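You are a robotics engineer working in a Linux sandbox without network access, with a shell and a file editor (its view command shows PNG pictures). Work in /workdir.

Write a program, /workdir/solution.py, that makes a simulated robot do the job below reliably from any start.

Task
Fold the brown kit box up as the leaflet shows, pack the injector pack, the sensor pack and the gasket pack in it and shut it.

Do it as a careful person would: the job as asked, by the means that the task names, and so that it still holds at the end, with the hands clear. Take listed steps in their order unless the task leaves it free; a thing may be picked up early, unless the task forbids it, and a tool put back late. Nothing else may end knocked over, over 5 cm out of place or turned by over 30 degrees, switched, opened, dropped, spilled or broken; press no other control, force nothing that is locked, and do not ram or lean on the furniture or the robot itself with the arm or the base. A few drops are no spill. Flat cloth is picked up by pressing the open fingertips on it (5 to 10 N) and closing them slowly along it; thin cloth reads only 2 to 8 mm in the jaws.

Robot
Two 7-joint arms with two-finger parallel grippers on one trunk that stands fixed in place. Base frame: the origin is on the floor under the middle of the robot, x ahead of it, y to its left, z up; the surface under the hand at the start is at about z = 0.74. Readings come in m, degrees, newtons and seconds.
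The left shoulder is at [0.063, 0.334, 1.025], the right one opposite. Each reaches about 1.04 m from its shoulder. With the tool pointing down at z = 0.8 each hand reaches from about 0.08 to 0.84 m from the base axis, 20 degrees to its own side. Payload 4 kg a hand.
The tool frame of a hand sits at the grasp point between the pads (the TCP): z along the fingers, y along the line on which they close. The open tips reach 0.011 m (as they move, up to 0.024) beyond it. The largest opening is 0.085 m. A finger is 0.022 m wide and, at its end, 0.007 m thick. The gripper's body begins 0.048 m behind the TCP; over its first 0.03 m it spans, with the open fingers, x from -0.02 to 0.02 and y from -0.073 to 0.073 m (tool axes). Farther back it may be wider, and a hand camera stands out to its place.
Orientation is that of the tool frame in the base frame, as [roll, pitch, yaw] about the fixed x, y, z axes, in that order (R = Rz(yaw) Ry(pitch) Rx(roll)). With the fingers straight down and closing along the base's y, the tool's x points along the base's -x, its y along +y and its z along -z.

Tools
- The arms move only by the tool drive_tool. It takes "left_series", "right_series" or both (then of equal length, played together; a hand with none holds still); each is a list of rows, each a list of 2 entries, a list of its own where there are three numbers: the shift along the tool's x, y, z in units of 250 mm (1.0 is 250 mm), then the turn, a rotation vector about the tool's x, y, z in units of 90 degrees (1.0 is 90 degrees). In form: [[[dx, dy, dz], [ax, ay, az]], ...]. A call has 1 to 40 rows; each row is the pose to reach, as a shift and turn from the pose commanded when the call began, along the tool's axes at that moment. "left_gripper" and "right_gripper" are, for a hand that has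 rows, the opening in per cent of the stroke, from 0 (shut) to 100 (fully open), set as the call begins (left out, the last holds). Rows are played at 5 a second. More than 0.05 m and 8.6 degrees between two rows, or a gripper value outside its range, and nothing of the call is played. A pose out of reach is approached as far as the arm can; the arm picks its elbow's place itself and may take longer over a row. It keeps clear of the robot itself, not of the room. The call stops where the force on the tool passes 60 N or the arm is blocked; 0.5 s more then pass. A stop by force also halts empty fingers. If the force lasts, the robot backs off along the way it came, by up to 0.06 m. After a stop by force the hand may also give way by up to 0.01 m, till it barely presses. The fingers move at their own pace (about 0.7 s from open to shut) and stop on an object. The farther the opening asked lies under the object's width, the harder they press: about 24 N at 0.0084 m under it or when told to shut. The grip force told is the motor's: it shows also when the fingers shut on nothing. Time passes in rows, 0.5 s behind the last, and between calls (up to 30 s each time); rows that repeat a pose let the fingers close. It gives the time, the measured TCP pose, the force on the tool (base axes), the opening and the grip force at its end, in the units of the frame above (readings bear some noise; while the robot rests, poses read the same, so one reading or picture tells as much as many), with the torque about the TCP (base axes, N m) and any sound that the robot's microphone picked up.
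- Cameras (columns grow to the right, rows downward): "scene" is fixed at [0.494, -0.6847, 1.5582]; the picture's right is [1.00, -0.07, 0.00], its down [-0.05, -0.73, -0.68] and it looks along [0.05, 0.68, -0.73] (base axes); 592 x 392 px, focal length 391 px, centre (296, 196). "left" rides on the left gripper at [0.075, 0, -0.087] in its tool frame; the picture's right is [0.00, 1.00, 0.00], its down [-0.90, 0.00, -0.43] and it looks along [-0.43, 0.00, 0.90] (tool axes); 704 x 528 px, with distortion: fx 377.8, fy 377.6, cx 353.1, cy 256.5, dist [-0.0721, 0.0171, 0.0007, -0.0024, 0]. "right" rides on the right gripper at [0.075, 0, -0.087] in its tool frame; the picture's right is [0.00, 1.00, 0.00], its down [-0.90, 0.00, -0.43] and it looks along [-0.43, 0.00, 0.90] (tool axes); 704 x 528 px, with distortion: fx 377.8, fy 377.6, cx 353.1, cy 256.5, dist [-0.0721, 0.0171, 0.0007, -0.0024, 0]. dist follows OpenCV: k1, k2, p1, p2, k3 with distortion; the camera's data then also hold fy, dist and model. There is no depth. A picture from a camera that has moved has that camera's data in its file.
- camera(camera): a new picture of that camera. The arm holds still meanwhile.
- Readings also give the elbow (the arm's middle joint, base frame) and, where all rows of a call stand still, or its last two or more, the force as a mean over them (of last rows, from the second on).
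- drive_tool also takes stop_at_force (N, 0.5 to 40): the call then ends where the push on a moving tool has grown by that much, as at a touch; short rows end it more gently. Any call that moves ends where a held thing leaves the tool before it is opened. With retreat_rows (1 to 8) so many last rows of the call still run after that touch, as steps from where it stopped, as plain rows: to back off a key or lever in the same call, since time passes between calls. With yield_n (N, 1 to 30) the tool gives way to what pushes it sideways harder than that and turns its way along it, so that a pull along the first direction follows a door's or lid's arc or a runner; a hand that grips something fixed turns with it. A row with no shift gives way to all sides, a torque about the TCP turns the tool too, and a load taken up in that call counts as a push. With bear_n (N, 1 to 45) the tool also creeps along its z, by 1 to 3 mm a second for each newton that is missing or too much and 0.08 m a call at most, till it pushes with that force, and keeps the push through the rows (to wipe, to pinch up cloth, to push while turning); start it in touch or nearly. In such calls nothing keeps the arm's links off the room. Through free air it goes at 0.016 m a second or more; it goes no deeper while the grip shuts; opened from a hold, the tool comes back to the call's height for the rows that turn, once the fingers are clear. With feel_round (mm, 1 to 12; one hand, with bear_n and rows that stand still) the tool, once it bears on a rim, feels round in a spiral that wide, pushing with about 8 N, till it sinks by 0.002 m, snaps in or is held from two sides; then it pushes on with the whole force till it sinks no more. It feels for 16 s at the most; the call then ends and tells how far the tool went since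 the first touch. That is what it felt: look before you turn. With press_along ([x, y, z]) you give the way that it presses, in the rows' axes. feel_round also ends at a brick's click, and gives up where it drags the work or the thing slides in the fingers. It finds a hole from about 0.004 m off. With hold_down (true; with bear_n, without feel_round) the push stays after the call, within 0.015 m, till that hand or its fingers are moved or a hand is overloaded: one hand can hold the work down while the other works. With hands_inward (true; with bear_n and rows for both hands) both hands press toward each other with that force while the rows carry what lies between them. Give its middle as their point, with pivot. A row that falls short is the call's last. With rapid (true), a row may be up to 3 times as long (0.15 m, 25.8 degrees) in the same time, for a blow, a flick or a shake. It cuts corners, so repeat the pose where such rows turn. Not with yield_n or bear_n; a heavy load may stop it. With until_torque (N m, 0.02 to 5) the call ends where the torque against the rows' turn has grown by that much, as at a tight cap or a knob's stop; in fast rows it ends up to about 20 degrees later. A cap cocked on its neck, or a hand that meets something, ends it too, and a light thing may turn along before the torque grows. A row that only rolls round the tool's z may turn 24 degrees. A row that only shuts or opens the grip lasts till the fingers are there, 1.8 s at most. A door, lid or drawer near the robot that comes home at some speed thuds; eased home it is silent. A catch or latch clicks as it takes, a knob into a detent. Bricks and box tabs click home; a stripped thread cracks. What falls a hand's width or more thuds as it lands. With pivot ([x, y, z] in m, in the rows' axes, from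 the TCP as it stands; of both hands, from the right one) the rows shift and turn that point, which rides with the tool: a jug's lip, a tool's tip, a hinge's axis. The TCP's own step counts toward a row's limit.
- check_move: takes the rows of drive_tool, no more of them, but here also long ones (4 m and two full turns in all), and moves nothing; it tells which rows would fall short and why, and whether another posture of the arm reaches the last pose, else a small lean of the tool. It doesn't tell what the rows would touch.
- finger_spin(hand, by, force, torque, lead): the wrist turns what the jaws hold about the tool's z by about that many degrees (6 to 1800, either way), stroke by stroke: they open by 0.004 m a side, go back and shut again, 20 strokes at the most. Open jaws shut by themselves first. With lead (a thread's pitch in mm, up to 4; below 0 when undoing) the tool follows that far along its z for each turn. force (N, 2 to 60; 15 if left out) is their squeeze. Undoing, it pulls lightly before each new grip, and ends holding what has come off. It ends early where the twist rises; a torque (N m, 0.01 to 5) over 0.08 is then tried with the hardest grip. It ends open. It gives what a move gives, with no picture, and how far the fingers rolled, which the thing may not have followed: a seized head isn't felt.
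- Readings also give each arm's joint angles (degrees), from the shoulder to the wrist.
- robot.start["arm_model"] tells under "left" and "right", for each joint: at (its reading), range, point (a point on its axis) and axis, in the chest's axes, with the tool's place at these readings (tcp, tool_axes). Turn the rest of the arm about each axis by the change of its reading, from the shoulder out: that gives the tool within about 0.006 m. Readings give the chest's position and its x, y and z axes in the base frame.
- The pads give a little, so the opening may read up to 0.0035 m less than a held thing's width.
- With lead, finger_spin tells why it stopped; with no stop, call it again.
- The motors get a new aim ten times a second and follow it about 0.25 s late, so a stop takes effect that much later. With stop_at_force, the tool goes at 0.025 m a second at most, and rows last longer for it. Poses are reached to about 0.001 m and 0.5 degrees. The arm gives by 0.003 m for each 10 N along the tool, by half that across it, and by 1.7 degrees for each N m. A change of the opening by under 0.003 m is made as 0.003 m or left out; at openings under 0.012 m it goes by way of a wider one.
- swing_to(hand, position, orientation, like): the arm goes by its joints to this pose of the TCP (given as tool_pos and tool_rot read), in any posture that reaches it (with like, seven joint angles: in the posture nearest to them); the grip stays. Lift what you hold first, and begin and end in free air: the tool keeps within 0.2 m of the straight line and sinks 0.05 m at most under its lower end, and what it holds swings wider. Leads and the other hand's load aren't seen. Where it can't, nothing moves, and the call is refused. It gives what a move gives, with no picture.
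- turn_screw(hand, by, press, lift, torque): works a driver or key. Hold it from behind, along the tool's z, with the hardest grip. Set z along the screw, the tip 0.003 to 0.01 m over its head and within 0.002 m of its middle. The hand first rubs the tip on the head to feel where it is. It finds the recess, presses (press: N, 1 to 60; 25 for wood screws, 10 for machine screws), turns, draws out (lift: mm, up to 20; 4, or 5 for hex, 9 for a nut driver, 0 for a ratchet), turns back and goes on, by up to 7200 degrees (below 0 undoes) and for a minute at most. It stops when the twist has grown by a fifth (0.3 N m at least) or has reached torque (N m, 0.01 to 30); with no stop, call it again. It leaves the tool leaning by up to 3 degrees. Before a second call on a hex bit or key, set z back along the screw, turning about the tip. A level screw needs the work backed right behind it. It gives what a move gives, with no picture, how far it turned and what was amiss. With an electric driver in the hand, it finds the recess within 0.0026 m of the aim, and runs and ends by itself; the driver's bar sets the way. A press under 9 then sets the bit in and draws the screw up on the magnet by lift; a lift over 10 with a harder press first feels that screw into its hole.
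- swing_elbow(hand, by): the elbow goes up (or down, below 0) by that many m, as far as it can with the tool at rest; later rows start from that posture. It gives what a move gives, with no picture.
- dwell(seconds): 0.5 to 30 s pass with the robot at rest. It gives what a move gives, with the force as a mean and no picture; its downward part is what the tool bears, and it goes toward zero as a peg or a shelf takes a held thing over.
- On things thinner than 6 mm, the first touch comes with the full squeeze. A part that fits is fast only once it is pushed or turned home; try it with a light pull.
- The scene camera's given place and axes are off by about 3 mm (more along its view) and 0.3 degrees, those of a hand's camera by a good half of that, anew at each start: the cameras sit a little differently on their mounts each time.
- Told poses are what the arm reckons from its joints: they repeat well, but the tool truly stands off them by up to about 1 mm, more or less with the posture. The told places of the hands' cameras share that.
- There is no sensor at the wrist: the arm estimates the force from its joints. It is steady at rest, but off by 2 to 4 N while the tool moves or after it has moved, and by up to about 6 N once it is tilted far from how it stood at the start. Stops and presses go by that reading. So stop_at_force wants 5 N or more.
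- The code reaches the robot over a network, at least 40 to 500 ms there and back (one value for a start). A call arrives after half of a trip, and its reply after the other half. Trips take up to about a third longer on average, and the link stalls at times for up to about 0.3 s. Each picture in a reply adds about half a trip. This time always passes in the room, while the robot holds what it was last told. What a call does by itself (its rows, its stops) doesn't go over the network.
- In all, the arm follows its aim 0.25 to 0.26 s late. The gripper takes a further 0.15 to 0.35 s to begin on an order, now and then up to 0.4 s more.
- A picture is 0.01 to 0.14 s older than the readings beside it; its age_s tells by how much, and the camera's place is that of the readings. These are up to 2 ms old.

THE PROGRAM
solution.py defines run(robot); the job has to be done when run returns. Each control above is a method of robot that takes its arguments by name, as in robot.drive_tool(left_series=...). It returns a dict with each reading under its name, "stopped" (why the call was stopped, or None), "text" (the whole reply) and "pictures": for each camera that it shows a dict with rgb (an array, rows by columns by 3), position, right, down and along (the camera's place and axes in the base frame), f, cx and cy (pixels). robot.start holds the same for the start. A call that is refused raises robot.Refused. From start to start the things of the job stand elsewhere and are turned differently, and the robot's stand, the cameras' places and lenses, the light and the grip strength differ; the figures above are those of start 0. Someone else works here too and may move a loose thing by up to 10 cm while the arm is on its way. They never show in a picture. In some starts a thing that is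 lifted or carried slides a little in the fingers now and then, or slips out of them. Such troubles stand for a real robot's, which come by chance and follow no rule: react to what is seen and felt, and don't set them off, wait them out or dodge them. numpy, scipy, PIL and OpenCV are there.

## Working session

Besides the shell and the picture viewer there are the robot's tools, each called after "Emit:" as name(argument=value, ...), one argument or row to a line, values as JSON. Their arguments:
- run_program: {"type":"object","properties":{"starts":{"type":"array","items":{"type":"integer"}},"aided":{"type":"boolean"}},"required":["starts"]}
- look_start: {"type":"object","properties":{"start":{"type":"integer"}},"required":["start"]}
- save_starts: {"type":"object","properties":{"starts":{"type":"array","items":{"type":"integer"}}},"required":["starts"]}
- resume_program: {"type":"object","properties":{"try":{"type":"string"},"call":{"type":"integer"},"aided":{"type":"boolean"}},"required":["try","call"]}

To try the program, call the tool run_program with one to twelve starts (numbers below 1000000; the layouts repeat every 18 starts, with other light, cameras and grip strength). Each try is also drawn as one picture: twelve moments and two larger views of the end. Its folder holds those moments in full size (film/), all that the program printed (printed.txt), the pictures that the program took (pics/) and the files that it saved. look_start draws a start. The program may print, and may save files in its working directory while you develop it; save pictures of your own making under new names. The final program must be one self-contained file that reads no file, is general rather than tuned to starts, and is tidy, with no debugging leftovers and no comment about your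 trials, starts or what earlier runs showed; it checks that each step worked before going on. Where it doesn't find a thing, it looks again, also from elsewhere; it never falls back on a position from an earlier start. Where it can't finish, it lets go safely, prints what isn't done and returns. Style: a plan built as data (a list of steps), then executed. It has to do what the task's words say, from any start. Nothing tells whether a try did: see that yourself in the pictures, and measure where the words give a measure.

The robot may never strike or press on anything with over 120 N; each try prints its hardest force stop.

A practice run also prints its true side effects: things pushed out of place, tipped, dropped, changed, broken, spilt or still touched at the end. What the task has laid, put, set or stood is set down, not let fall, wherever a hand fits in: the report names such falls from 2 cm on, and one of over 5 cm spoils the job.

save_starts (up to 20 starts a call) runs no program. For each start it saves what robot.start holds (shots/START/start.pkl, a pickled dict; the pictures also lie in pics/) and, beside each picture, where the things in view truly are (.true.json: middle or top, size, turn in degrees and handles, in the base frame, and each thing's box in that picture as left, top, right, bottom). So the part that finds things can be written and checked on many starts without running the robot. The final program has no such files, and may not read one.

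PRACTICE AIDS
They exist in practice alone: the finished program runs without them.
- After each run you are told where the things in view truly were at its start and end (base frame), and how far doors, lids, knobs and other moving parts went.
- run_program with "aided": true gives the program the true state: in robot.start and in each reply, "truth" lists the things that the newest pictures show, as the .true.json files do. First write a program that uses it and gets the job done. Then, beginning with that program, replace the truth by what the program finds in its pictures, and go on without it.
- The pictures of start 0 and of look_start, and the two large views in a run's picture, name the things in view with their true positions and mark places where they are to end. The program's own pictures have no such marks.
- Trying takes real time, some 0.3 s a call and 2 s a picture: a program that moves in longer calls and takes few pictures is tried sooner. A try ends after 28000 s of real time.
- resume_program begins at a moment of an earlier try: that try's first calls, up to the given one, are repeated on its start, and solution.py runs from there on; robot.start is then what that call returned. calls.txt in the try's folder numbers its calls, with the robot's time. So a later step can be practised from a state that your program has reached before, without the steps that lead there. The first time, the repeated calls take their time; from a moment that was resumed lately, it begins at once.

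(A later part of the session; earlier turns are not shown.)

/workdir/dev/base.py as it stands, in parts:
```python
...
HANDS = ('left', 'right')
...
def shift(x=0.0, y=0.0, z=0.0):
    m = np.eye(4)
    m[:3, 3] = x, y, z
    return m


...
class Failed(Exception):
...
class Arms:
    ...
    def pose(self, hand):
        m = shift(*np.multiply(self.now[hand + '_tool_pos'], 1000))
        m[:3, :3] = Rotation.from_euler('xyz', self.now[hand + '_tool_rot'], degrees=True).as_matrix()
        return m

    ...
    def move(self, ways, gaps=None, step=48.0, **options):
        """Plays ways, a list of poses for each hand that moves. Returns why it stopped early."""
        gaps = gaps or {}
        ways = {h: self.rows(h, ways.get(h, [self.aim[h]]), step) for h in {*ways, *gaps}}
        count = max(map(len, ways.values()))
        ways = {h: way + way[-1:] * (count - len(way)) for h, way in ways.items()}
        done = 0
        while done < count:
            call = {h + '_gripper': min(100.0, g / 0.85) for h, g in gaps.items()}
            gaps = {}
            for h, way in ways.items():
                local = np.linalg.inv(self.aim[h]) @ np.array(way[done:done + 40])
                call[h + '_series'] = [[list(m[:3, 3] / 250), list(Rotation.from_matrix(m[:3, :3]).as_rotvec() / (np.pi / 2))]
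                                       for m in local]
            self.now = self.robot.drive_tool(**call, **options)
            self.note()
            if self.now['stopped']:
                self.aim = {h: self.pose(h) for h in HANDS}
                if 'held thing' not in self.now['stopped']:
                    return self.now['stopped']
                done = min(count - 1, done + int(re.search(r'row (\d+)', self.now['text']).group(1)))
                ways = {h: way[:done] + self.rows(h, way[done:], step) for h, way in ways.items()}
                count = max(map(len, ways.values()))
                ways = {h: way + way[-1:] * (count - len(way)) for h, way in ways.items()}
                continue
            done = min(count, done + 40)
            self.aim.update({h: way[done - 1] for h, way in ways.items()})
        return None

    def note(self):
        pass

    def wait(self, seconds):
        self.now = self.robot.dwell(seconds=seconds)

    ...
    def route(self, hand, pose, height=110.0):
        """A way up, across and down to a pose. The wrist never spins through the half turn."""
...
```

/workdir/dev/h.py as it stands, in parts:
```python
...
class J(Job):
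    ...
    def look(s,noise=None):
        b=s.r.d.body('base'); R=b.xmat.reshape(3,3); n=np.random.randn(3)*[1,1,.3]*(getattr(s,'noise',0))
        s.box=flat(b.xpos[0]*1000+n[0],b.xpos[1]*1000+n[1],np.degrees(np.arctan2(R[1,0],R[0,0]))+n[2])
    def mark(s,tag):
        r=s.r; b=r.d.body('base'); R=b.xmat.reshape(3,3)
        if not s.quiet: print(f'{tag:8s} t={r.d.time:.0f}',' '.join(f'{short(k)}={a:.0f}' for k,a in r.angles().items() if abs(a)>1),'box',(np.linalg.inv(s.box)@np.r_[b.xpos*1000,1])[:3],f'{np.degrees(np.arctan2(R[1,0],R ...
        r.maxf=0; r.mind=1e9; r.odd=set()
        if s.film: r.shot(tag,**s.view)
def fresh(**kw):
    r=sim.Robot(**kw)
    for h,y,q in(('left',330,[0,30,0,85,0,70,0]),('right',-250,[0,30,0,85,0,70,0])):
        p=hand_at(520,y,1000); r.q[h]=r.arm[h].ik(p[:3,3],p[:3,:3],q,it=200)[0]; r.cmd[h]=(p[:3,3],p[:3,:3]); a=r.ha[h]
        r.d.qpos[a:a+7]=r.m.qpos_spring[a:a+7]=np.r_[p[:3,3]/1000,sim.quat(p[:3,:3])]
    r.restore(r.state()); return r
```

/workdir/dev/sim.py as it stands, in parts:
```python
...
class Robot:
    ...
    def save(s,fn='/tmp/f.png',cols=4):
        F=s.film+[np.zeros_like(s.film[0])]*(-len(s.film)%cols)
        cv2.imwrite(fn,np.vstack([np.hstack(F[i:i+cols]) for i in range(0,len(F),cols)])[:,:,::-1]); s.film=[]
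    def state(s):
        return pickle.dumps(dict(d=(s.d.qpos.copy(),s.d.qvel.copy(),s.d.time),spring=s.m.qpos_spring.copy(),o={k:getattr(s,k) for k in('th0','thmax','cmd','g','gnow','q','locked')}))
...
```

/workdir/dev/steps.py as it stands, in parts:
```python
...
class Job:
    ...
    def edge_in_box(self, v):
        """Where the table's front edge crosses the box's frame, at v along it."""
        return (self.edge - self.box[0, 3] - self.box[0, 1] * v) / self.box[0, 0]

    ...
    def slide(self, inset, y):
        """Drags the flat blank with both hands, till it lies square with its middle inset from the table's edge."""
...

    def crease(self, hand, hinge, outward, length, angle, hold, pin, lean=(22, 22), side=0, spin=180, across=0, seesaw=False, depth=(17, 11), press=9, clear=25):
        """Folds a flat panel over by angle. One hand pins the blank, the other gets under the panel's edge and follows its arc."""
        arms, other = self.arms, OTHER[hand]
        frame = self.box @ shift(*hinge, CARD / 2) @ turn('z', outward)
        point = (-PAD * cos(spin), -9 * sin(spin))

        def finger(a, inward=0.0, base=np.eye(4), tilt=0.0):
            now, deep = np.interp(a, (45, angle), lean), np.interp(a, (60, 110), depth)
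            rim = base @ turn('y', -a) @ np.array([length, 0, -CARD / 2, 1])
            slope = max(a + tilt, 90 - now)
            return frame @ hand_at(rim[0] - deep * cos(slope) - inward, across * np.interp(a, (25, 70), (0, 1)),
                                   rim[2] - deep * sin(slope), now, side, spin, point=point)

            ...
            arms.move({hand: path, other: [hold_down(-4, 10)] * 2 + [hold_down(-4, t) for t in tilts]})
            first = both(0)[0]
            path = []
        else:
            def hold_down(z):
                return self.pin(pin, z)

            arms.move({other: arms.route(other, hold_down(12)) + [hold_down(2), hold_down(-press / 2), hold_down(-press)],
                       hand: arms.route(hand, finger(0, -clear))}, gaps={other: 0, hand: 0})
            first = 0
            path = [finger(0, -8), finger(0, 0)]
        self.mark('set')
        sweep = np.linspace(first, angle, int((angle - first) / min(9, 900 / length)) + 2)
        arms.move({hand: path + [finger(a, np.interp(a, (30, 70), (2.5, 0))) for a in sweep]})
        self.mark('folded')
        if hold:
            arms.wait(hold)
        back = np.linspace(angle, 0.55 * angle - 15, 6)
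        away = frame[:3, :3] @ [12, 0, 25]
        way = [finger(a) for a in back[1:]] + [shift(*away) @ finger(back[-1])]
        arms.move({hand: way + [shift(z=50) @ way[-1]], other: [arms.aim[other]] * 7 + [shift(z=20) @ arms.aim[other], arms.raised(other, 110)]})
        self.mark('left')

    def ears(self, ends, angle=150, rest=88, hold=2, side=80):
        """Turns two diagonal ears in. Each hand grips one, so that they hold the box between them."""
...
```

```bash
cd /workdir; cat dev/sim.py; cat dev/h.py; cat dev/kin.py; cat dev/ortho.py
```

```text
"""local replica: box + two floating grippers with the robot API"""
import numpy as np, mujoco, pickle, cv2, sys, os
from scipy.spatial.transform import Rotation as Rot
sys.path.insert(0,os.path.dirname(__file__))
from kin import Arm
T=2.6
def mir(P): return [(-u,v) for u,v in P][::-1]
def rect(u0,u1,v0,v1): return [(u0,v0),(u1,v0),(u1,v1),(u0,v1)]
EAR=[(104.7,83.5),(153,83.5),(153,123),(143,143.5),(104.7,143.5)]
WING=[(96.5,-147),(98,-147),(106,-148.5),(115,-153),(124,-162),(133,-175),(142.3,-196),(142.3,-278),(98,-296),(96.5,-296)]
fl=lambda P:[(u,-v) for u,v in P]
PAN={ # name: parent, hinge point, axis, outline, hinge length
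 'left side':('base',(101.5,0),(0,-1),rect(101.5,154.5,-83.5,83.5),167),
 'right side':('base',(-101.5,0),(0,1),rect(-154.5,-101.5,-83.5,83.5),167),
 'left front ear':('left side',(128,83.5),(1,0),EAR,48),
 'right front ear':('right side',(-128,83.5),(1,0),mir(EAR),48),
 'left back ear':('left side',(128,-83.5),(-1,0),fl(EAR),48),
 'right back ear':('right side',(-128,-83.5),(-1,0),fl(mir(EAR)),48),
 'front wall':('base',(0,86.5),(1,0),rect(-103,103,86.5,139.6),203),
 'wall top':('front wall',(0,139.6),(1,0),rect(-98.5,98.5,139.6,145.8),197),
 'inner wall':('wall top',(0,145.8),(1,0),[(-98.5,145.8),(98.5,145.8),(96,197.),(-96,197.)],197),
 'back wall':('base',(0,-86.5),(-1,0),rect(-101.5,101.5,-139.7,-86.5),203),
 'lid':('back wall',(0,-139.7),(-1,0),rect(-96.5,96.5,-303,-139.7),196),
 'lid flap':('lid',(0,-303),(-1,0),[(-93,-303),(93,-303),(90,-335),(80,-350),(-80,-350),(-90,-335)],186),
 'left lid wing':('lid',(96.5,-220),(0,-1),WING,149),
 'right lid wing':('lid',(-96.5,-220),(0,1),mir(WING),149)}
PACKS={'injector pack':((90,40,27),'0.9 0.4 0.1 1'),'sensor pack':((65,48,26),'0.1 0.6 0.3 1'),'gasket pack':((75,52,20),'0.9 0.8 0.1 1')}
def f(*a): return ' '.join(f'{x/1000:.6f}' for x in a)
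def build(xe,mu_pad=0.9,mu_card=0.5,ch=1.0):
    meshes=[]
    def mesh(V):
        n=f'm{len(meshes)}'; meshes.append(f'<mesh name="{n}" vertex="{f(*np.ravel(V))}"/>'); return n
    def prism(P,o): return mesh([(u-o[0],v-o[1],z) for u,v in P for z in (-T/2,T/2)])
    def body(n,o):
        out=''
        for k,(par,h,ax,P,L) in PAN.items():
            if par==n:
                out+=f'<body name="{k}" pos="{f(h[0]-o[0],h[1]-o[1],0)}"><joint name="{k}" axis="{ax[0]} {ax[1]} 0" damping="{0.004*L/167}" armature="2e-5" solreffriction="0.004 1" solimpfriction="0.99 0.999 0.001"/><geom name="{k}" class="card" type="mesh" mesh="{prism(P,h)}"/>'
                if k=='inner wall':
                    for sg in (-1,1): out+=f'<geom class="card" type="box" size="{f(17,1.5,1.3)}" pos="{f(56*sg,198.5-h[1],0)}" contype="4" conaffinity="0"/>'
                out+=body(k,h)+'</body>'
        return out
    box=f'<body name="base" pos="0.55 0.1 0.7413"><freejoint name="base"/><geom name="base" class="card" type="box" size="{f(101.5,86.5,1.3)}"/>{body("base",(0,0))}</body>'
    hands='';eq='';act=''
    for h in ('left','right'):
        fing=''
        for sg,n in ((1,'a'),(-1,'b')):
            # finger frame: origin at link end; pad face at y=-7.6, tip at z=50.5
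            Y=lambda y:sg*(y-7.6)
            pad=mesh([(x*(11-c),Y(y),50.5-z) for x in(-1,1) for y,z,c in ((0,37,0),(6.75,37,0),(0,ch,0),(6.75,ch,0),(ch,0,ch),(6.75-ch,0,ch))])
            back=mesh([(x*7.5,Y(y),50.5-z) for x in(-1,1) for y,z in ((6,5.6),(11,5.6),(13,8),(13,45),(6,45))])
            foll=mesh([(x*13.5,Y(y),50.5-z) for x in(-1,1) for y,z in ((8,38),(24,38),(31,46),(31,62),(12,56))])
            link=mesh([(x*19,sg*y,z) for x in(-1,1) for y,z in ((-6,0),(6,0),(6,60),(-6,60))])
            coup=mesh([(x*11,sg*y,z) for x in(-1,1) for y,z in ((20,-8),(50,8),(50,24),(24,58),(12,50))])
            fing+=f'''<body pos="{f(0,sg*13.2,-84.1)}" gravcomp="1"><joint name="{h}{n}" axis="{-sg} 0 0" range="-5.59 41" solreflimit="0.004 1" solimplimit="0.99 0.999 0.001" armature="0.002" damping="0.05"/><geom class="hand" type="mesh" mesh="{link}"/><geom class="hand" type="mesh" mesh="{coup}"/>
              <body pos="{f(0,0,57.5)}" gravcomp="1"><joint name="{h}{n}2" axis="{sg} 0 0" armature="0.002" damping="0.01"/><geom name="{h} pad {n}" class="hand" type="mesh" mesh="{pad}" friction="{mu_pad} 0.005 0.0001" priority="1" rgba="0.45 0.45 0.5 1"/><geom name="{h} back {n}" class="hand" type="mesh" mesh="{back}"/><geom name="{h} foll {n}" class="hand" type="mesh" mesh="{foll}"/></body></body>'''
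            eq+=f'<joint joint1="{h}{n}2" joint2="{h}{n}" polycoef="0 1 0 0 0" solref="0.004 1" solimp="0.99 0.999 0.001"/>'
        eq+=f'<joint joint1="{h}b" joint2="{h}a" polycoef="0 1 0 0 0" solref="0.004 1" solimp="0.99 0.999 0.001"/>'
        act+=f'<position name="{h}" joint="{h}a" kp="60" kv="1" forcerange="-2.8 2.8"/>'
        hands+=f'''<body name="{h}" gravcomp="1"><inertial pos="0 0 0" mass="1.5" diaginertia="0.02 0.02 0.02"/>
          <joint name="{h}x" type="slide" axis="1 0 0" stiffness="1400" damping="110"/><joint type="slide" axis="0 1 0" stiffness="1400" damping="110"/><joint type="slide" axis="0 0 1" stiffness="2000" damping="140"/><joint type="ball" stiffness="34" damping="2"/>
          <body gravcomp="1"><geom name="{h} palm" class="hand" type="box" size="{f(20,32,15)}" pos="{f(0,0,-86)}"/>
          <geom name="{h} body" class="hand" type="cylinder" size="{f(38,25)}" pos="{f(0,0,-125)}"/>
          <geom name="{h} blk" class="hand" type="box" size="{f(11.5,18,18)}" pos="{f(-43.5,0,-100)}"/>
          <geom name="{h} cam" class="hand" type="box" size="{f(16.5,21,15.5)}" pos="{f(81.5,0,-97.5)}"/>
          <geom name="{h} vis" class="hand" type="box" size="{f(42,45,11)}" pos="{f(43,0,-154)}" rgba="0.9 0.9 0.9 1"/>
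          <geom name="{h} wrist" class="hand" type="capsule" size="{f(46,60)}" pos="{f(0,0,-250)}" rgba="0.9 0.9 0.9 1"/>
          </body>{fing}</body>'''
    packs=''.join(f'<body name="{k}" pos="{0.5+0.15*i} 0.55 {0.74+s[2]/2000}"><freejoint name="{k}"/><geom name="{k}" type="box" size="{f(*np.array(s)/2)}" mass="0.04" rgba="{c}" friction="0.5"/></body>' for i,(k,(s,c)) in enumerate(PACKS.items()))
    return f'''<mujoco><option timestep="0.002" integrator="implicitfast" cone="elliptic" impratio="10" noslip_iterations="2"><flag multiccd="enable"/></option>
    <default><geom solref="0.004 1" solimp="0.95 0.99 0.001"/><default class="card"><geom density="170" friction="{mu_card}" rgba="0.75 0.58 0.4 1" contype="1" conaffinity="1"/></default>
    <default class="hand"><geom rgba="0.25 0.25 0.25 1" friction="0.5" contype="2" conaffinity="5" mass="0.01"/></default></default>
    <asset>{''.join(meshes)}</asset><worldbody><geom name="table" type="box" size="0.4 0.9 0.015" pos="{xe/1000+0.4} 0 0.725" friction="0.5" rgba="0.2 0.4 0.6 1"/>
    {box}{packs}{hands}</worldbody><equality>{eq}</equality><actuator>{act}</actuator></mujoco>'''
def quat(R): q=Rot.from_matrix(R).as_quat(); return np.r_[q[3],q[:3]]
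def seg_dist(a,b,c,d):
    t=np.linspace(0,1,12)[:,None]; A=a+(b-a)*t; B=c+(d-c)*t
    return np.linalg.norm(A[:,None]-B[None],axis=2).min()
class Refused(Exception): pass
class Robot:
    Refused=Refused
    def __init__(s,x=560,y=80,yaw=0,xe=385,start=10,stiff=1.,keep=0.,mu_pad=0.9,mu_card=0.5,ch=1.,ik=True,packs=None):
        s.m=m=mujoco.MjModel.from_xml_string(build(xe,mu_pad,mu_card,ch)); s.d=d=mujoco.MjData(m)
        s.xe=xe; s.st=pickle.load(open(f'/workdir/shots/{start}/start.pkl','rb')); s.use_ik=ik
        s.arm={h:Arm(s.st,h) for h in('left','right')}; s.q={h:s.arm[h].q0.copy() for h in s.arm}
        s.names=list(PAN); s.jid=np.array([m.joint(k).id for k in PAN]); s.qa=m.jnt_qposadr[s.jid]; s.da=m.jnt_dofadr[s.jid]
        s.L=np.array([v[4] for v in PAN.values()])/167*stiff; s.th0=np.zeros(14); s.thmax=np.zeros(14); s.keep=keep
        d.qpos[:7]=np.r_[x/1000,y/1000,0.7413,quat(Rot.from_euler('z',yaw,degrees=True).as_matrix())]
        for k,(px,py,pa) in (packs or {'injector pack':(700,400,70),'sensor pack':(540,450,100),'gasket pack':(650,-400,40)}).items():
            a=m.joint(k).qposadr[0]; d.qpos[a:a+2]=px/1000,py/1000; d.qpos[a+3:a+7]=quat(Rot.from_euler('z',pa,degrees=True).as_matrix())
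        s.cmd={}; s.aim={}; s.ha={h:m.joint(h+'x').qposadr[0] for h in s.arm}; s.g={}; s.gnow={}
        for h in s.arm:
            p,R,_,_=s.arm[h].fk(s.q[h]); s.cmd[h]=(p,R); a=s.ha[h]; d.qpos[a:a+7]=np.r_[p/1000,quat(R)]; m.qpos_spring[a:a+7]=d.qpos[a:a+7]
            s.g[h]=s.gnow[h]=85.
            for n in('a','b','a2','b2'): d.qpos[m.joint(h+n).qposadr[0]]=s.phi(85)
        s.locked=False; s.film=[]; s.maxf=0; s.warned=set(); s.lock_force=10; s.odd=set(); s.mind=1e9
        s.tick(); mujoco.mj_forward(m,d); s.start=s.reply(); s.start['arm_model']=s.st['arm_model']; s.start['pictures']=s.st['pictures']
    def phi(s,g): return np.arcsin((g/2-5.6)/57.5)
    def angles(s): return dict(zip(s.names,np.degrees(s.d.qpos[s.qa])))
    def tick(s):
        m,d=s.m,s.d; th=np.degrees(d.qpos[s.qa]); s.thmax=np.maximum(s.thmax,np.abs(th))
        dm=np.clip((s.thmax-12)/15,0,1); k=s.L*np.where(s.thmax<12,0.015,np.maximum(0.003,0.18/np.maximum(s.thmax,1)*(1-dm)+0.003*dm*1.0))
        t0=np.maximum(s.th0,np.where(th>12,(0.53+s.keep)*th-13,-99)); c=(0.6+s.keep)*th-11
        t0=np.where((c>t0)&(th-t0>20),t0+(c-t0)*0.01/3,t0); t0=np.minimum(t0,th+32); s.th0=t0
        ref=t0.copy(); 
        if s.locked: ref[6:9]=90; k[6:9]=0.2
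        m.jnt_stiffness[s.jid]=k*57.3; m.qpos_spring[s.qa]=np.radians(ref); m.dof_frictionloss[s.da]=s.L*0.027*(0.1+0.9*dm)
        if not s.locked and abs(th[6]-90)<5 and th[7]+th[8]>176: s.locked=True; s.sound='click'
        for h in s.arm:
            s.gnow[h]+=np.clip(s.g[h]-s.gnow[h],-1.2,1.2); d.actuator(h).ctrl[0]=s.phi(s.gnow[h]-(3 if s.g[h]==0 else 0))
    def meas(s,h):
        b=s.d.body(h); return b.xpos*1000,b.xmat.reshape(3,3).copy()
    def force(s,h):
        a=s.ha[h]; return (s.d.qpos[a:a+3]-s.m.qpos_spring[a:a+3])*np.array([1400,1400,2000])
    def cforce(s,h):
        mujoco.mj_rnePostConstraint(s.m,s.d); b=s.m.body(h).id
        return s.d.cfrc_ext[b:b+6,3:].sum(0)
    def gap(s,h): return 2*(57.5*np.sin(s.d.qpos[s.m.joint(h+'a').qposadr[0]])+5.6)
    def truth(s):
        b=s.d.body('base'); R=b.xmat.reshape(3,3)
        out=[dict(name='brown kit box',centre=list(b.xpos),yaw=round(180+np.degrees(np.arctan2(R[1,0],R[0,0])),1),tilt=round(np.degrees(np.arccos(min(1,R[2,2])))))]
        out+=[dict(name='brown kit box '+k,now=a) for k,a in s.angles().items()]
        for k,(sz,_) in PACKS.items():
            b=s.d.body(k); R=b.xmat.reshape(3,3); out.append(dict(name=k,centre=list(b.xpos),yaw=np.degrees(np.arctan2(R[1,0],R[0,0])),tilt=np.degrees(np.arccos(min(1,R[2,2])))))
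        return out
    def reply(s,stopped=None,text=''):
        r=dict(stopped=stopped,text=text+(' sound: '+s.sound if getattr(s,'sound','') else ''),time=s.d.time,pictures={},truth=s.truth()); s.sound=''
        r['chest position']=s.st['chest position']
        for h in s.arm:
            p,R=s.meas(h); r[h+'_tool_pos']=list(p/1000); r[h+'_tool_rot']=list(Rot.from_matrix(R).as_euler('xyz',degrees=True))
            r[h+'_wrist_force']=list(s.cforce(h)); r[h+'_finger_gap']=s.gap(h)/1000; r[h+'_joint angles']=list(s.q[h]); r[h+'_finger_force']=abs(s.d.actuator(h).force[0])/0.115; r[h+'_moment']=[0,0,0]
        return r
    def step(s):
        s.tick(); mujoco.mj_step(s.m,s.d,nstep=5)
    def setaim(s,h,p,q): a=s.ha[h]; s.m.qpos_spring[a:a+3]=p/1000; s.m.qpos_spring[a+3:a+7]=q
    def watch(s):
        for c in s.d.contact:
            a,b=s.m.geom(c.geom[0]).name,s.m.geom(c.geom[1]).name
            for x,y,g in ((a,b,c.geom[0]),(b,a,c.geom[1])):
                if s.m.geom_contype[g]==2 and ' pad ' not in x and ' back ' not in x: s.odd.add(f'{x or "link"}~{y}')
    def dwell(s,seconds):
        for _ in range(int(seconds*100)): s.step()
        return s.reply()
    def reach(s,rows):
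        txt=''
        if not s.use_ik: return txt
        n=max(len(w) for w in rows.values())
        for i in range(n):
            for h,w in rows.items():
                s.q[h],ep,er=s.arm[h].ik(*w[i],s.q[h],it=30)
                if ep>1 or er>0.5: txt=f'{h} out of reach row {i} by {ep:.0f} mm {er:.0f} deg q={np.round(s.q[h])}'
            C={}
            for h in s.arm:
                p,R,P,_=s.arm[h].fk(s.q[h]); C[h]=[(P[3],P[5],46),(P[5],p-R[:,2]*110,46),(p-R[:,2]*60-R[:,1]*50,p-R[:,2]*60+R[:,1]*50,22),(p-R[:,2]*97+R[:,0]*80,p-R[:,2]*154+R[:,0]*55,28),(p-R[:,2]*60,p+R[:,2]*10,14)]
            s.mind=min(s.mind,min(seg_dist(a,b,c,d)-r1-r2 for a,b,r1 in C['left'] for c,d,r2 in C['right']))
        return txt
    def play(s,rows,dt,stop=None):
        n=max(len(w) for w in rows.values()); prev=dict(s.cmd); f0={h:s.cforce(h) for h in rows}
        for i in range(n):
            k=dt
            if stop: k=max(dt,int(max(np.linalg.norm(w[i][0]-prev[h][0]) for h,w in rows.items())/25*100))
            t=np.arange(1,k+1)/k; seq={}
            for h,w in rows.items():
                (p0,R0),(p1,R1)=prev[h],w[i]; r0=Rot.from_matrix(R0)
                Q=(r0*Rot.from_rotvec(t[:,None]*Rot.from_matrix(R0.T@R1).as_rotvec())).as_quat()[:,[3,0,1,2]]
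                seq[h]=(p0+(p1-p0)*t[:,None],Q); prev[h]=w[i]
            for j in range(k):
                for h,(P,Q) in seq.items(): s.setaim(h,P[j],Q[j])
                s.step()
                if j%4==3:
                    F={h:s.cforce(h) for h in rows}; s.maxf=max(s.maxf,*[np.linalg.norm(x) for x in F.values()])
                    if any(np.linalg.norm(F[h])>60 or (stop and np.linalg.norm(F[h]-f0[h])>stop) for h in rows):
                        for _ in range(10): s.step()
                        for h in s.arm: s.cmd[h]=s.meas(h); s.setaim(h,s.cmd[h][0],quat(s.cmd[h][1]))
                        return f'force at row {i+1}'
            s.watch()
            if s.rec: s.rec(s)
        s.cmd=prev
    rec=None
    def drive_tool(s,left_series=None,right_series=None,left_gripper=None,right_gripper=None,stop_at_force=None,**kw):
        rows={}
        for h,w,g in (('left',left_series,left_gripper),('right',right_series,right_gripper)):
            if w is None: continue
            assert 1<=len(w)<=40
            p,R=s.cmd[h]; rows[h]=[(p+R@np.array(a)*250,R@Rot.from_rotvec(np.array(b)*np.pi/2).as_matrix()) for a,b in w]
            for (p0,R0),(p1,R1) in zip([s.cmd[h]]+rows[h],rows[h]):
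                if np.linalg.norm(p1-p0)>50.01 or np.degrees(Rot.from_matrix(R0.T@R1).magnitude())>8.61: raise Refused('row too long')
            if g is not None: assert 0<=g<=100; s.g[h]=g*0.85
        txt=s.reach(rows); st=s.play(rows,20,stop_at_force)
        for _ in range(60): s.step()
        return s.reply(st,txt+(st or ''))
    def swing_to(s,hand,position,orientation,like=None):
        p=np.array(position)*1000; R=Rot.from_euler('xyz',orientation,degrees=True).as_matrix()
        q,ep,er=s.arm[hand].ik(p,R,like if like is not None else s.q[hand],it=200)
        if ep>1: raise Refused('unreachable')
        s.q[hand]=q; s.play({hand:[(p,R)]},200); return s.dwell(0.5)
    def camera(s,camera):
        r=s.dwell(0.2); r['pictures']={camera:s.st['pictures'][camera]}; return r
    def render(s,eye,at,W=400,H=300,fov=35):
        eye=np.array(eye)/1000.; z=np.array(at)/1000.-eye; z/=np.linalg.norm(z); x=np.cross(z,[0,0,1.]); x/=np.linalg.norm(x); y=np.cross(z,x)
        fo=W/2/np.tan(np.radians(fov/2)); X,Y=np.meshgrid((np.arange(W)-W/2)/fo,(np.arange(H)-H/2)/fo)
        V=z+X[...,None]*x+Y[...,None]*y; V/=np.linalg.norm(V,axis=2)[...,None]; n=W*H
        gid=np.zeros(n,np.int32); dist=np.zeros(n); nor=np.zeros(n*3)
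        mujoco.mj_multiRay(s.m,s.d,eye,V.ravel(),None,1,-1,gid,dist,nor,n,1e9)
        nor=nor.reshape(-1,3); sh=0.5+0.3*np.abs(nor@np.array([0.35,0.5,0.8]))+0.25*np.abs(nor@z)
        im=np.where(gid[:,None]>=0,s.m.geom_rgba[gid,:3]*sh[:,None],0.85).reshape(H,W,3); G=gid.reshape(H,W)
        e=np.zeros((H,W),bool); e[1:]|=G[1:]!=G[:-1]; e[:,1:]|=G[:,1:]!=G[:,:-1]; im[e]*=0.55
        return (np.clip(im,0,1)*255).astype(np.uint8)
    def shot(s,tag,eye=(-420,420,380),at=(0,0,30),**kw):
        b=s.d.body('base'); R=b.xmat.reshape(3,3); yaw=np.arctan2(R[1,0],R[0,0]); B=Rot.from_euler('z',yaw).as_matrix(); o=np.r_[b.xpos[:2]*1000,740]
        im=s.render(o+B@np.array(eye),o+B@np.array(at),**kw); cv2.putText(im,str(tag),(4,14),0,0.5,(200,0,0),1); s.film.append(im)
    def save(s,fn='/tmp/f.png',cols=4):
        F=s.film+[np.zeros_like(s.film[0])]*(-len(s.film)%cols)
        cv2.imwrite(fn,np.vstack([np.hstack(F[i:i+cols]) for i in range(0,len(F),cols)])[:,:,::-1]); s.film=[]
    def state(s):
        return pickle.dumps(dict(d=(s.d.qpos.copy(),s.d.qvel.copy(),s.d.time),spring=s.m.qpos_spring.copy(),o={k:getattr(s,k) for k in('th0','thmax','cmd','g','gnow','q','locked')}))
    def restore(s,b):
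        z=pickle.loads(b); s.d.qpos[:],s.d.qvel[:],s.d.time=z['d']; s.m.qpos_spring[:]=z['spring']; s.__dict__.update(z['o']); s.tick(); mujoco.mj_forward(s.m,s.d); s.start={**s.start,**s.reply(),'pictures':s.st['pictures']}
"""harness for the replica"""
import sys,time,pickle; sys.path.insert(0,'/workdir/dev')
import sim, numpy as np
np.set_printoptions(precision=1,suppress=True,linewidth=200)
G={}
exec(open('/workdir/dev/base.py').read()+open('/workdir/dev/steps.py').read(),G)
globals().update({k:v for k,v in G.items() if not k.startswith('__')})
short=lambda k:''.join(w[0] for w in k.split()).upper()
class J(Job):
    film=False; view={}; quiet=False
    def __init__(s,r):
        super().__init__(r); s.r=r; s.edge=r.xe; s.look()
        s.arms.note=lambda: (print('   !',s.arms.now['text']) if s.arms.now['text'] else None)
    def look(s,noise=None):
        b=s.r.d.body('base'); R=b.xmat.reshape(3,3); n=np.random.randn(3)*[1,1,.3]*(getattr(s,'noise',0))
        s.box=flat(b.xpos[0]*1000+n[0],b.xpos[1]*1000+n[1],np.degrees(np.arctan2(R[1,0],R[0,0]))+n[2])
    def mark(s,tag):
        r=s.r; b=r.d.body('base'); R=b.xmat.reshape(3,3)
        if not s.quiet: print(f'{tag:8s} t={r.d.time:.0f}',' '.join(f'{short(k)}={a:.0f}' for k,a in r.angles().items() if abs(a)>1),'box',(np.linalg.inv(s.box)@np.r_[b.xpos*1000,1])[:3],f'{np.degrees(np.arctan2(R[1,0],R[0,0]))-heading(s.box):.1f}','F',r.cforce('left'),r.cforce('right'),f'max {r.maxf:.0f} d {r.mind:.0f}',r.odd or '')
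        r.maxf=0; r.mind=1e9; r.odd=set()
        if s.film: r.shot(tag,**s.view)
def fresh(**kw):
    r=sim.Robot(**kw)
    for h,y,q in(('left',330,[0,30,0,85,0,70,0]),('right',-250,[0,30,0,85,0,70,0])):
        p=hand_at(520,y,1000); r.q[h]=r.arm[h].ik(p[:3,3],p[:3,:3],q,it=200)[0]; r.cmd[h]=(p[:3,3],p[:3,:3]); a=r.ha[h]
        r.d.qpos[a:a+7]=r.m.qpos_spring[a:a+7]=np.r_[p[:3,3]/1000,sim.quat(p[:3,:3])]
    r.restore(r.state()); return r
import numpy as np, pickle
from scipy.spatial.transform import Rotation as Rot
def rodr(a,t):
    K=np.array([[0,-a[2],a[1]],[a[2],0,-a[0]],[-a[1],a[0],0]]); return np.eye(3)+np.sin(t)*K+(1-np.cos(t))*K@K
class Arm:
    def __init__(s,start,h):
        m=start['arm_model'][h]; c=np.array(start['chest position'])
        s.q0=np.array(m['at']); s.rng=np.array(m['range']); s.pt=(np.array(m['point'])+c)*1000
        s.ax=np.array(m['axis']); s.ax/=np.linalg.norm(s.ax,axis=1)[:,None]
        s.tcp=(np.array(m['tcp'])+c)*1000; s.R0=Rot.from_matrix(np.array(m['tool_axes']).T).as_matrix(); s.side=1 if h=='left' else -1
    def fk(s,q):
        R=np.eye(3); t=np.zeros(3); P=[];A=[]
        for i in range(7):
            P.append(R@s.pt[i]+t); A.append(R@s.ax[i])
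            Ri=rodr(s.ax[i],np.radians(q[i]-s.q0[i])); t=t+R@(s.pt[i]-Ri@s.pt[i]); R=R@Ri
        return R@s.tcp+t,R@s.R0,np.array(P),np.array(A)
    def ik(s,p,R,q,it=60,null=0.3):
        q=np.array(q,float); mid=s.rng.mean(1); half=(s.rng[:,1]-s.rng[:,0])/2
        for k in range(it):
            p1,R1,P,A=s.fk(q)
            e=np.r_[(p-p1)/300,Rot.from_matrix(R@R1.T).as_rotvec()]
            if np.abs(e).max()<3e-4 and k>0: break
            J=np.vstack([np.cross(A,p1-P).T/300,A.T])
            Ji=J.T@np.linalg.inv(J@J.T+1e-4*np.eye(6))
            x=(q-mid)/half; g=-x**7*null
            ez=np.cross(A[:3],P[3]-P[:3])@np.array([0,0.3*s.side,1])/400
            g[:3]+=0.1*ez*null
            dq=Ji@e+((np.eye(7)-Ji@J)@g if k<it//2 else 0)
            dq*=min(1,0.3/np.abs(dq).max())
            q=np.clip(q+np.degrees(dq),s.rng[:,0],s.rng[:,1])
        return q,np.linalg.norm(e[:3])*300,np.degrees(np.linalg.norm(e[3:]))
import cv2,json,numpy as np,glob,sys
def load(f):
    c=json.load(open(f.replace('.png','.json'))); c['rgb']=cv2.imread(f)[:,:,::-1]
    return c
def project(c,P):
    d=P-np.array(c['position']); x=d@np.array(c['right']); y=d@np.array(c['down']); z=d@np.array(c['along'])
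    z=np.where(z>1e-3,z,np.nan); x=x/z;y=y/z
    if 'dist' in c:
        k1,k2,p1,p2,k3=c['dist']; r2=x*x+y*y; k=1+k1*r2+k2*r2**2+k3*r2**3
        x,y=x*k+2*p1*x*y+p2*(r2+2*x*x), y*k+p1*(r2+2*y*y)+2*p2*x*y
    return np.stack([c['f']*x+c['cx'],c.get('fy',c['f'])*y+c['cy']],-1)
def ortho(c,o,yaw,ur,vr,res,z):
    # u: along blank x axis, v: along blank y axis
    a=np.radians(yaw); ex=np.array([np.cos(a),np.sin(a),0]); ey=np.array([-np.sin(a),np.cos(a),0])
    U,V=np.meshgrid(np.arange(ur[0],ur[1],res),np.arange(vr[0],vr[1],res),indexing='ij')
    P=np.array([o[0],o[1],z])+U[...,None]*ex+V[...,None]*ey
    uv=np.nan_to_num(project(c,P),nan=-9).astype(np.float32)
    return cv2.remap(np.ascontiguousarray(c['rgb']),uv[...,0],uv[...,1],cv2.INTER_CUBIC)
```

```bash
cd /workdir; ls runs; ls runs/017_start10 runs/017_start10/*/ | head -60; cat runs/017_start10/printed.txt | grep -v "mean force" | tail -40; tail -50 solution.py; ls start0/pics; cat start0/pics/000_scene.json | head -40
```

```text
002_start0
003_start0
004_start0
005_start10
006_start10
007_start10
008_start10
009_start10
010_start10
011_start10
012_start10
013_start10
014_start10
015_start10
016_start10
017_start10
runs/017_start10:
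calls.txt
film
film.png
pics
printed.txt
shots.pkl
solution.py

runs/017_start10/film/:
00_0s.png
01_23s.png
02_37s.png
03_59s.png
04_78s.png
05_90s.png
06_107s.png
07_122s.png
08_150s.png
09_182s.png
10_202s.png
11_231s.png

runs/017_start10/pics/:
068_right.json
068_right.png
073_left.json
073_left.png
074_right.json
074_right.png
082_left.json
082_left.png
083_right.json
083_right.png
093_left.json
093_left.png
094_right.json
094_right.png
104_left.json
104_left.png
105_right.json
105_right.png
113_left.json
113_left.png
114_right.json
114_right.png
121_left.json
121_left.png
122_right.json
122_right.png
look   t=130 LLW=90 LS=76 RLW=82 box [-2.  0.] 0.0 tilt 0
set    t=135 LLW=90 LS=76 RLW=82 RS=70 box [0. 0.] -0.3 tilt 0 l[-4  5 19] r[ 2 -2  0]
folded t=141 LLW=90 LS=76 LF=172 RLW=82 RS=70 box [0. 0.] 0.3 tilt 0 l[-2  5 18] r[ 1 -4  6]
left   t=146 LLW=90 LS=76 LF=97 RLW=82 RS=70 box [0. 0.] 0.0 tilt 0
look   t=150 LLW=90 LS=76 LF=97 RLW=82 box [0. 0.] 0.0 tilt 0
  ! left hand out of reach, approached as far as the arm can: row 12 (row 12: joint 4 at its end (1 is at the shoulder); short by 0.006 m and 2.0 degrees)
over   t=155 LLW=90 LS=76 LF=97 RS=70 box [0. 0.] 0.0 tilt 0 l[ 1  1 -1] r[1 0 5]
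folded t=161 LLW=90 LS=76 RS=70 box [0. 0.] 0.0 tilt 0 l[0 1 0] r[-1  0  0]
left   t=168 LLW=90 LS=76 RS=70 box [0. 0.] 0.0 tilt 0
look   t=171 LLW=90 LS=76 LF=97 RLW=82 box [0. 0.] 0.0 tilt 0
over   t=176 LS=76 LF=97 RLW=82 RS=70 box [0. 0.] 0.0 tilt 0 l[ 0  1 -1] r[ 1 -2  0]
folded t=182 LS=76 RLW=82 RS=70 box [0. 0.] 0.0 tilt 0 l[ 1  1 -2] r[ 2 -2  0]
left   t=189 LS=76 RLW=82 RS=70 box [0. 0.] 0.0 tilt 0
look   t=192 LLW=90 LS=76 LF=97 RLW=82 box [0. 0.] 0.0 tilt 0
set    t=197 LS=76 RS=70 box [0. 0.] 0.0 tilt 0 l[1 4 0] r[-1 -1 -1]
folded t=202 LS=76 RS=70 box [0. 0.] 0.0 tilt 0 l[ 0  3 -1] r[ 0 -1 -1]
left   t=208 LS=76 RS=70 box [0. 0.] 0.0 tilt 0
look   t=213 LLW=90 LS=76 LF=97 RLW=82 box [0. 0.] 0.0 tilt 0
set    t=219 LS=76 RS=70 box [0. 0.] 0.0 tilt 0 l[1 2 0] r[1 0 0]
folded t=222 LS=76 RS=70 box [0. 0.] 0.0 tilt 0 l[2 2 0] r[1 1 0]
left   t=227 LS=76 RS=70 box [0. 0.] 0.0 tilt 0
look   t=231 LLW=90 LS=76 LF=97 RLW=82 box [0. 0.] 0.0 tilt 0
        self.mark('left')


import pickle
np.set_printoptions(precision=1,suppress=True,linewidth=200)
short=lambda k:''.join(w[0] for w in k.split()).upper()
PIV={'lid flap':(0,-303),'lid':(0,-139.7),'back wall':(0,-86.5),'front wall':(0,86.5)}
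class J(Job):
    def __init__(s,r,edge=None):
        super().__init__(r); s.r=r; s.edge=edge; s.T={}; s.take(r.start); s.arms.note=s.note; s.n=0; s.shots=[]
        s.box=s.true_box()
    def take(s,r):
        s.vis={t['name'].replace('brown kit box','').strip():t for t in r.get('truth',[])}; s.T.update(s.vis)
    def note(s):
        r=s.arms.now; s.take(r)
        for l in r['text'].split('\n'):
            if l.strip() and not any(k in l for k in ('time:','_tool_','_wrist_','_moment','_finger_','_joint a','_elbow','chest','joints allow')): print('  !',l[:230])
    def true_box(s):
        t=s.T['']; c=np.array(t['centre'])*1000; yaw=(t['yaw']%360)-180
        if 'left side' in s.vis and 'right side' in s.vis:
            d=np.subtract(s.vis['left side']['pivot'],s.vis['right side']['pivot']); y2=np.degrees(np.arctan2(d[1],d[0]))
            yaw=np.clip(y2,yaw-.5,yaw+.5)
        return flat(c[0],c[1],yaw)
    def cam(s,h):
        r=s.r.camera(camera=h); s.take(r); p=r['pictures'][h]
        ok,buf=cv2.imencode('.png',p['rgb'][:,:,::-1])
        s.shots.append(dict(p,rgb=buf,truth=r.get('truth'),hand=h,gap=s.arms.gap(h) if h in HANDS else 0)); pickle.dump(s.shots,open('shots.pkl','wb'))
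    def look(s,hs=HANDS):
        P={'left':s.box@hand_at(20,90,270),'right':s.box@hand_at(20,-170,270)}
        s.arms.move({h:s.arms.route(h,P[h]) for h in HANDS},gaps={h:85 for h in HANDS})
        V={}
        for h in hs: s.cam(h); V.update(s.vis)
        s.vis=V; s.mark('look'); s.box=s.true_box()
    def mark(s,tag):
        s.take(s.arms.now) if tag!='look' else 0
        n=s.arms.now; b=s.true_box(); B=s.box[:3,:3].T
        print(f'{tag:6s} t={n["time"]:.0f}',' '.join(f'{short(k)}={t["now"]:.0f}' for k,t in sorted(s.vis.items()) if abs(t.get('now',0))>1),'box',(np.linalg.inv(s.box)@b)[:2,3],f'{heading(b)-heading(s.box):.1f} tilt {s.T[""]["tilt"]}',*[f'{h[0]}{np.round(B@n[h+"_wrist_force"]).astype(int)}' for h in HANDS if tag not in('look','left')])
    def home(s):
        for h,y in(('left',330),('right',-250)):
            p=hand_at(520,y,1000)
            s.arms.now=s.r.swing_to(hand=h,position=list(p[:3,3]/1000),orientation=list(Rotation.from_matrix(p[:3,:3]).as_euler('xyz',degrees=True)),like=[0,30,0,85,0,70,0])
            s.arms.aim[h]=s.arms.pose(h); print(h,s.arms.now[h+'_joint angles'],s.arms.now['time'])
def run(robot):
    j=J(robot,352)
    j.slide(55,120); j.look()
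    j.crease('right',(j.edge_in_box(-340)-19,-303),-90,47,172,2,(10,-185,0,30,90),lean=(40,18),depth=(14,8),across=60,spin=90); j.look()
    j.ears({'left':-1,'right':1}); j.look()
    j.ears({'left':1,'right':-1}); j.look()
    j.crease('left',(j.edge_in_box(200)-22,142.7),90,54.5,138,3,(0,105,0,-30,-90),lean=(40,30),depth=(14,11),across=-50,press=13,spin=-90); j.look()
    j.crease('left',(j.edge_in_box(140)-24,86.5),90,56,85,2,(10,-30,0,-30,-90),lean=(40,40),depth=(14,11),across=-50,clear=55); j.look()
000_left.json
000_left.png
000_right.json
000_right.png
000_scene.json
000_scene.png
{"position": [0.494, -0.6847, 1.5582], "right": [0.9976, -0.0687, 0.0], "down": [-0.0503, -0.7299, -0.6817], "along": [0.0468, 0.6801, -0.7316], "f": 391.2, "cx": 296.0, "cy": 196.0, "age_s": 0.104}
```

View /workdir/start0/pics/000_scene.png

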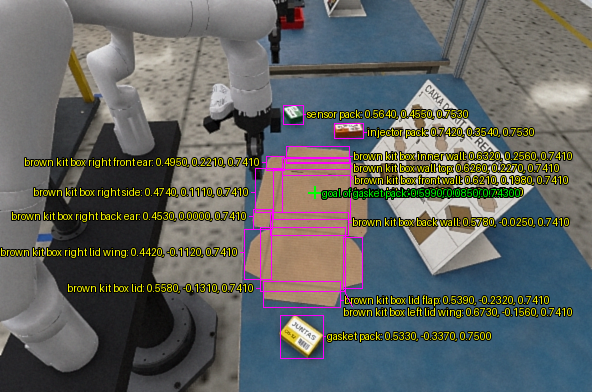

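```bash
cd /workdir; python - <<'E'
import re
s=open('dev/base.py').read()
s=s.replace("""            self.note()
            if self.now['stopped']:""","""            self.note()
            if 'out of reach' in self.now['text']:
                self.aim = {h: self.pose(h) for h in HANDS}
                raise Failed('a pose was out of reach')
            if self.now['stopped']:""")
open('dev/base.py','w').write(s)
s=open('dev/steps.py').read()
s=s.replace("depth=(17, 11), press=9, clear=25):","depth=(17, 11), press=9, clear=25, start=0, firm=0):")
s=s.replace("""                       hand: arms.route(hand, finger(0, -clear))}, gaps={other: 0, hand: 0})
            first = 0
            path = [finger(0, -8), finger(0, 0)]""","""                       hand: arms.route(hand, finger(start, -clear))}, gaps={other: 0, hand: 0})
            first = start
            path = [finger(start, -8), finger(start, 0)]""")
s=s.replace("""        self.mark('folded')
        if hold:
            arms.wait(hold)
        back""","""        self.mark('folded')
        for _ in range(firm):
            lag = finger(angle)[:3, 3] - arms.pose(hand)[:3, 3]
            print('lag', lag)
            if np.linalg.norm(lag) > 1.2:
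                arms.move({hand: [shift(*lag) @ arms.aim[hand]]})
                self.mark('firm')
        if hold:
            arms.wait(hold)
        back""")
open('dev/steps.py','w').write(s)
E
cat > /tmp/a1.py <<'E'
exec(open('/workdir/dev/h.py').read())
r=fresh(x=560,y=100,yaw=-5,xe=352); j=J(r); j.film=True
j.slide(120,120); j.look()
j.crease('right',(-101.5,-30),180,53,150,5,(-20,45,10,30),side=20,firm=3); j.look()
j.crease('right',(-96.5,-225),180,45.8,170,2,(10,-175,10,30),side=0,lean=(22,8),depth=(17,8)); j.look()
j.slide(55,120); j.look()
j.crease('left',(101.5,35),0,53,150,5,(0,-45),side=30,spin=0,seesaw=True,firm=3); j.look()
j.crease('right',(96.5,-245),0,45.8,170,2,(0,-180),side=-30,spin=0,seesaw=True,lean=(22,8),depth=(17,8)); j.look()
j.crease('right',(j.edge_in_box(-340)-19,-303),-90,47,174,6,(10,-185,0,30,90),lean=(40,18),depth=(14,8),across=60,spin=90); j.look()
pickle.dump(r.state(),open('/tmp/b1.pkl','wb'))
r.save(cols=5)
E
python /tmp/a1.py
```

```text
set      t=9  box [ 0.  -0.   1.3] -0.0 F [-0.1  0.1 16.2] [0. 0. 0.] max 23 d 134 
folded   t=13 RS=142 RFE=-2 RBE=-2 box [ 1.7 -0.3  1.3] 0.7 F [ 1.3 -0.4 16.2] [-7.6 -0.7  5.8] max 9 d 79 
lag [ 5.5  0.5 -2.9]
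firm     t=14 RS=146 RFE=-4 RBE=-4 box [ 2.6 -0.1  1.3] 1.0 F [ 1.8 -0.2 16.2] [-11.3  -1.6   7.6] max 13 d 73 
lag [ 2.7  0.7 -0.9]
firm     t=15 RS=147 RFE=-5 RBE=-5 box [3.9 0.5 1.3] 1.5 F [ 2.4  0.2 16.1] [-12.1  -2.6   8.4] max 15 d 71 
lag [ 0.7  0.8 -0.4]
left     t=22 RS=85 box [5.8 0.7 1.3] 1.9 F [0. 0. 0.] [0. 0. 0.] max 16 d 87 
set      t=25 RS=85 box [ 0.  -0.   1.4] -0.0 F [-0.1  0.1 16.4] [0. 0. 0.] max 16 d 115 
folded   t=30 RS=84 RLW=163 box [-0.7 -0.7  1.3] 0.5 F [ 0.8 -0.2 16.2] [-1.6  1.1  7.2] max 13 d 24 
left     t=35 RS=84 RLW=90 box [-0.9 -0.9  1.3] 0.6 F [0. 0. 0.] [0. 0. 0.] max 18 d 36 
set      t=47 LS=38 RS=84 RLW=90 box [-1.5  0.1  1.2] 0.3 F [6.4 0.9 2.2] [-1.   0.1 22. ] max 25 d 77 
folded   t=51 LS=143 RS=84 LFE=-2 LBE=-2 RLW=90 box [-2.4  0.1  1.2] 0.5 F [7.  0.8 6.8] [-1.7  0.  22. ] max 9 d 100 
lag [-5.  -0.6 -3.4]
firm     t=51 LS=147 RS=83 LFE=-4 LBE=-4 RLW=90 box [-3.1  0.2  1.2] 0.6 F [10.2  1.8  9.5] [-2.1 -0.1 22. ] max 14 d 97 
lag [-2.5 -0.7 -1.3]
firm     t=52 LS=148 RS=83 LFE=-5 LBE=-5 RLW=90 box [-4.1  0.1  1.2] 0.8 F [11.6  2.8 10.8] [-2.6 -0.2 22.1] max 17 d 94 
lag [-0.9 -0.8 -0.7]
firm     t=53 LS=148 RS=82 LFE=-6 LBE=-5 RLW=90 box [-5.1 -0.   1.2] 0.9 F [11.2  3.9 11.7] [-3.  -0.4 22.1] max 17 d 93 
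left     t=61 LS=86 RS=81 RLW=90 box [-6.9 -0.9  1.3] 1.1 F [0. 0. 0.] [0. 0. 0.] max 22 d 102 
set      t=68 LS=85 RS=81 LLW=45 RLW=90 box [0.2 0.1 1.4] -0.3 F [-0.8 -0.1 20.2] [ 1.3  1.  -2.2] max 31 d 14 
folded   t=72 LS=85 RS=81 LLW=166 RLW=90 box [ 3.3 -0.9  1.3] -1.7 F [-1.8 -1.2 20.5] [-2.1  4.2  9.3] max 13 d 68 
left     t=76 LS=85 RS=81 LLW=92 RLW=90 box [ 4.5 -1.2  1.4] -1.9 F [0. 0. 0.] [0. 0. 0.] max 34 d 73 
set      t=83 LS=85 RS=81 LLW=92 RLW=90 box [0.  0.  1.3] -0.0 F [ 0.   0.1 16.6] [0. 0. 0.] max 16 d 73 
folded   t=88 LS=84 RS=81 LF=164 LLW=92 RLW=90 box [0.6 1.8 1.1] -0.1 F [0. 0. 0.] [-3.3  8.8 19.2] max 13 d 67 
left     t=97 LS=83 RS=81 LF=95 LLW=91 RLW=90 box [0.8 4.8 1.4] -0.1 F [0. 0. 0.] [0. 0. 0.] max 26 d 75 
```

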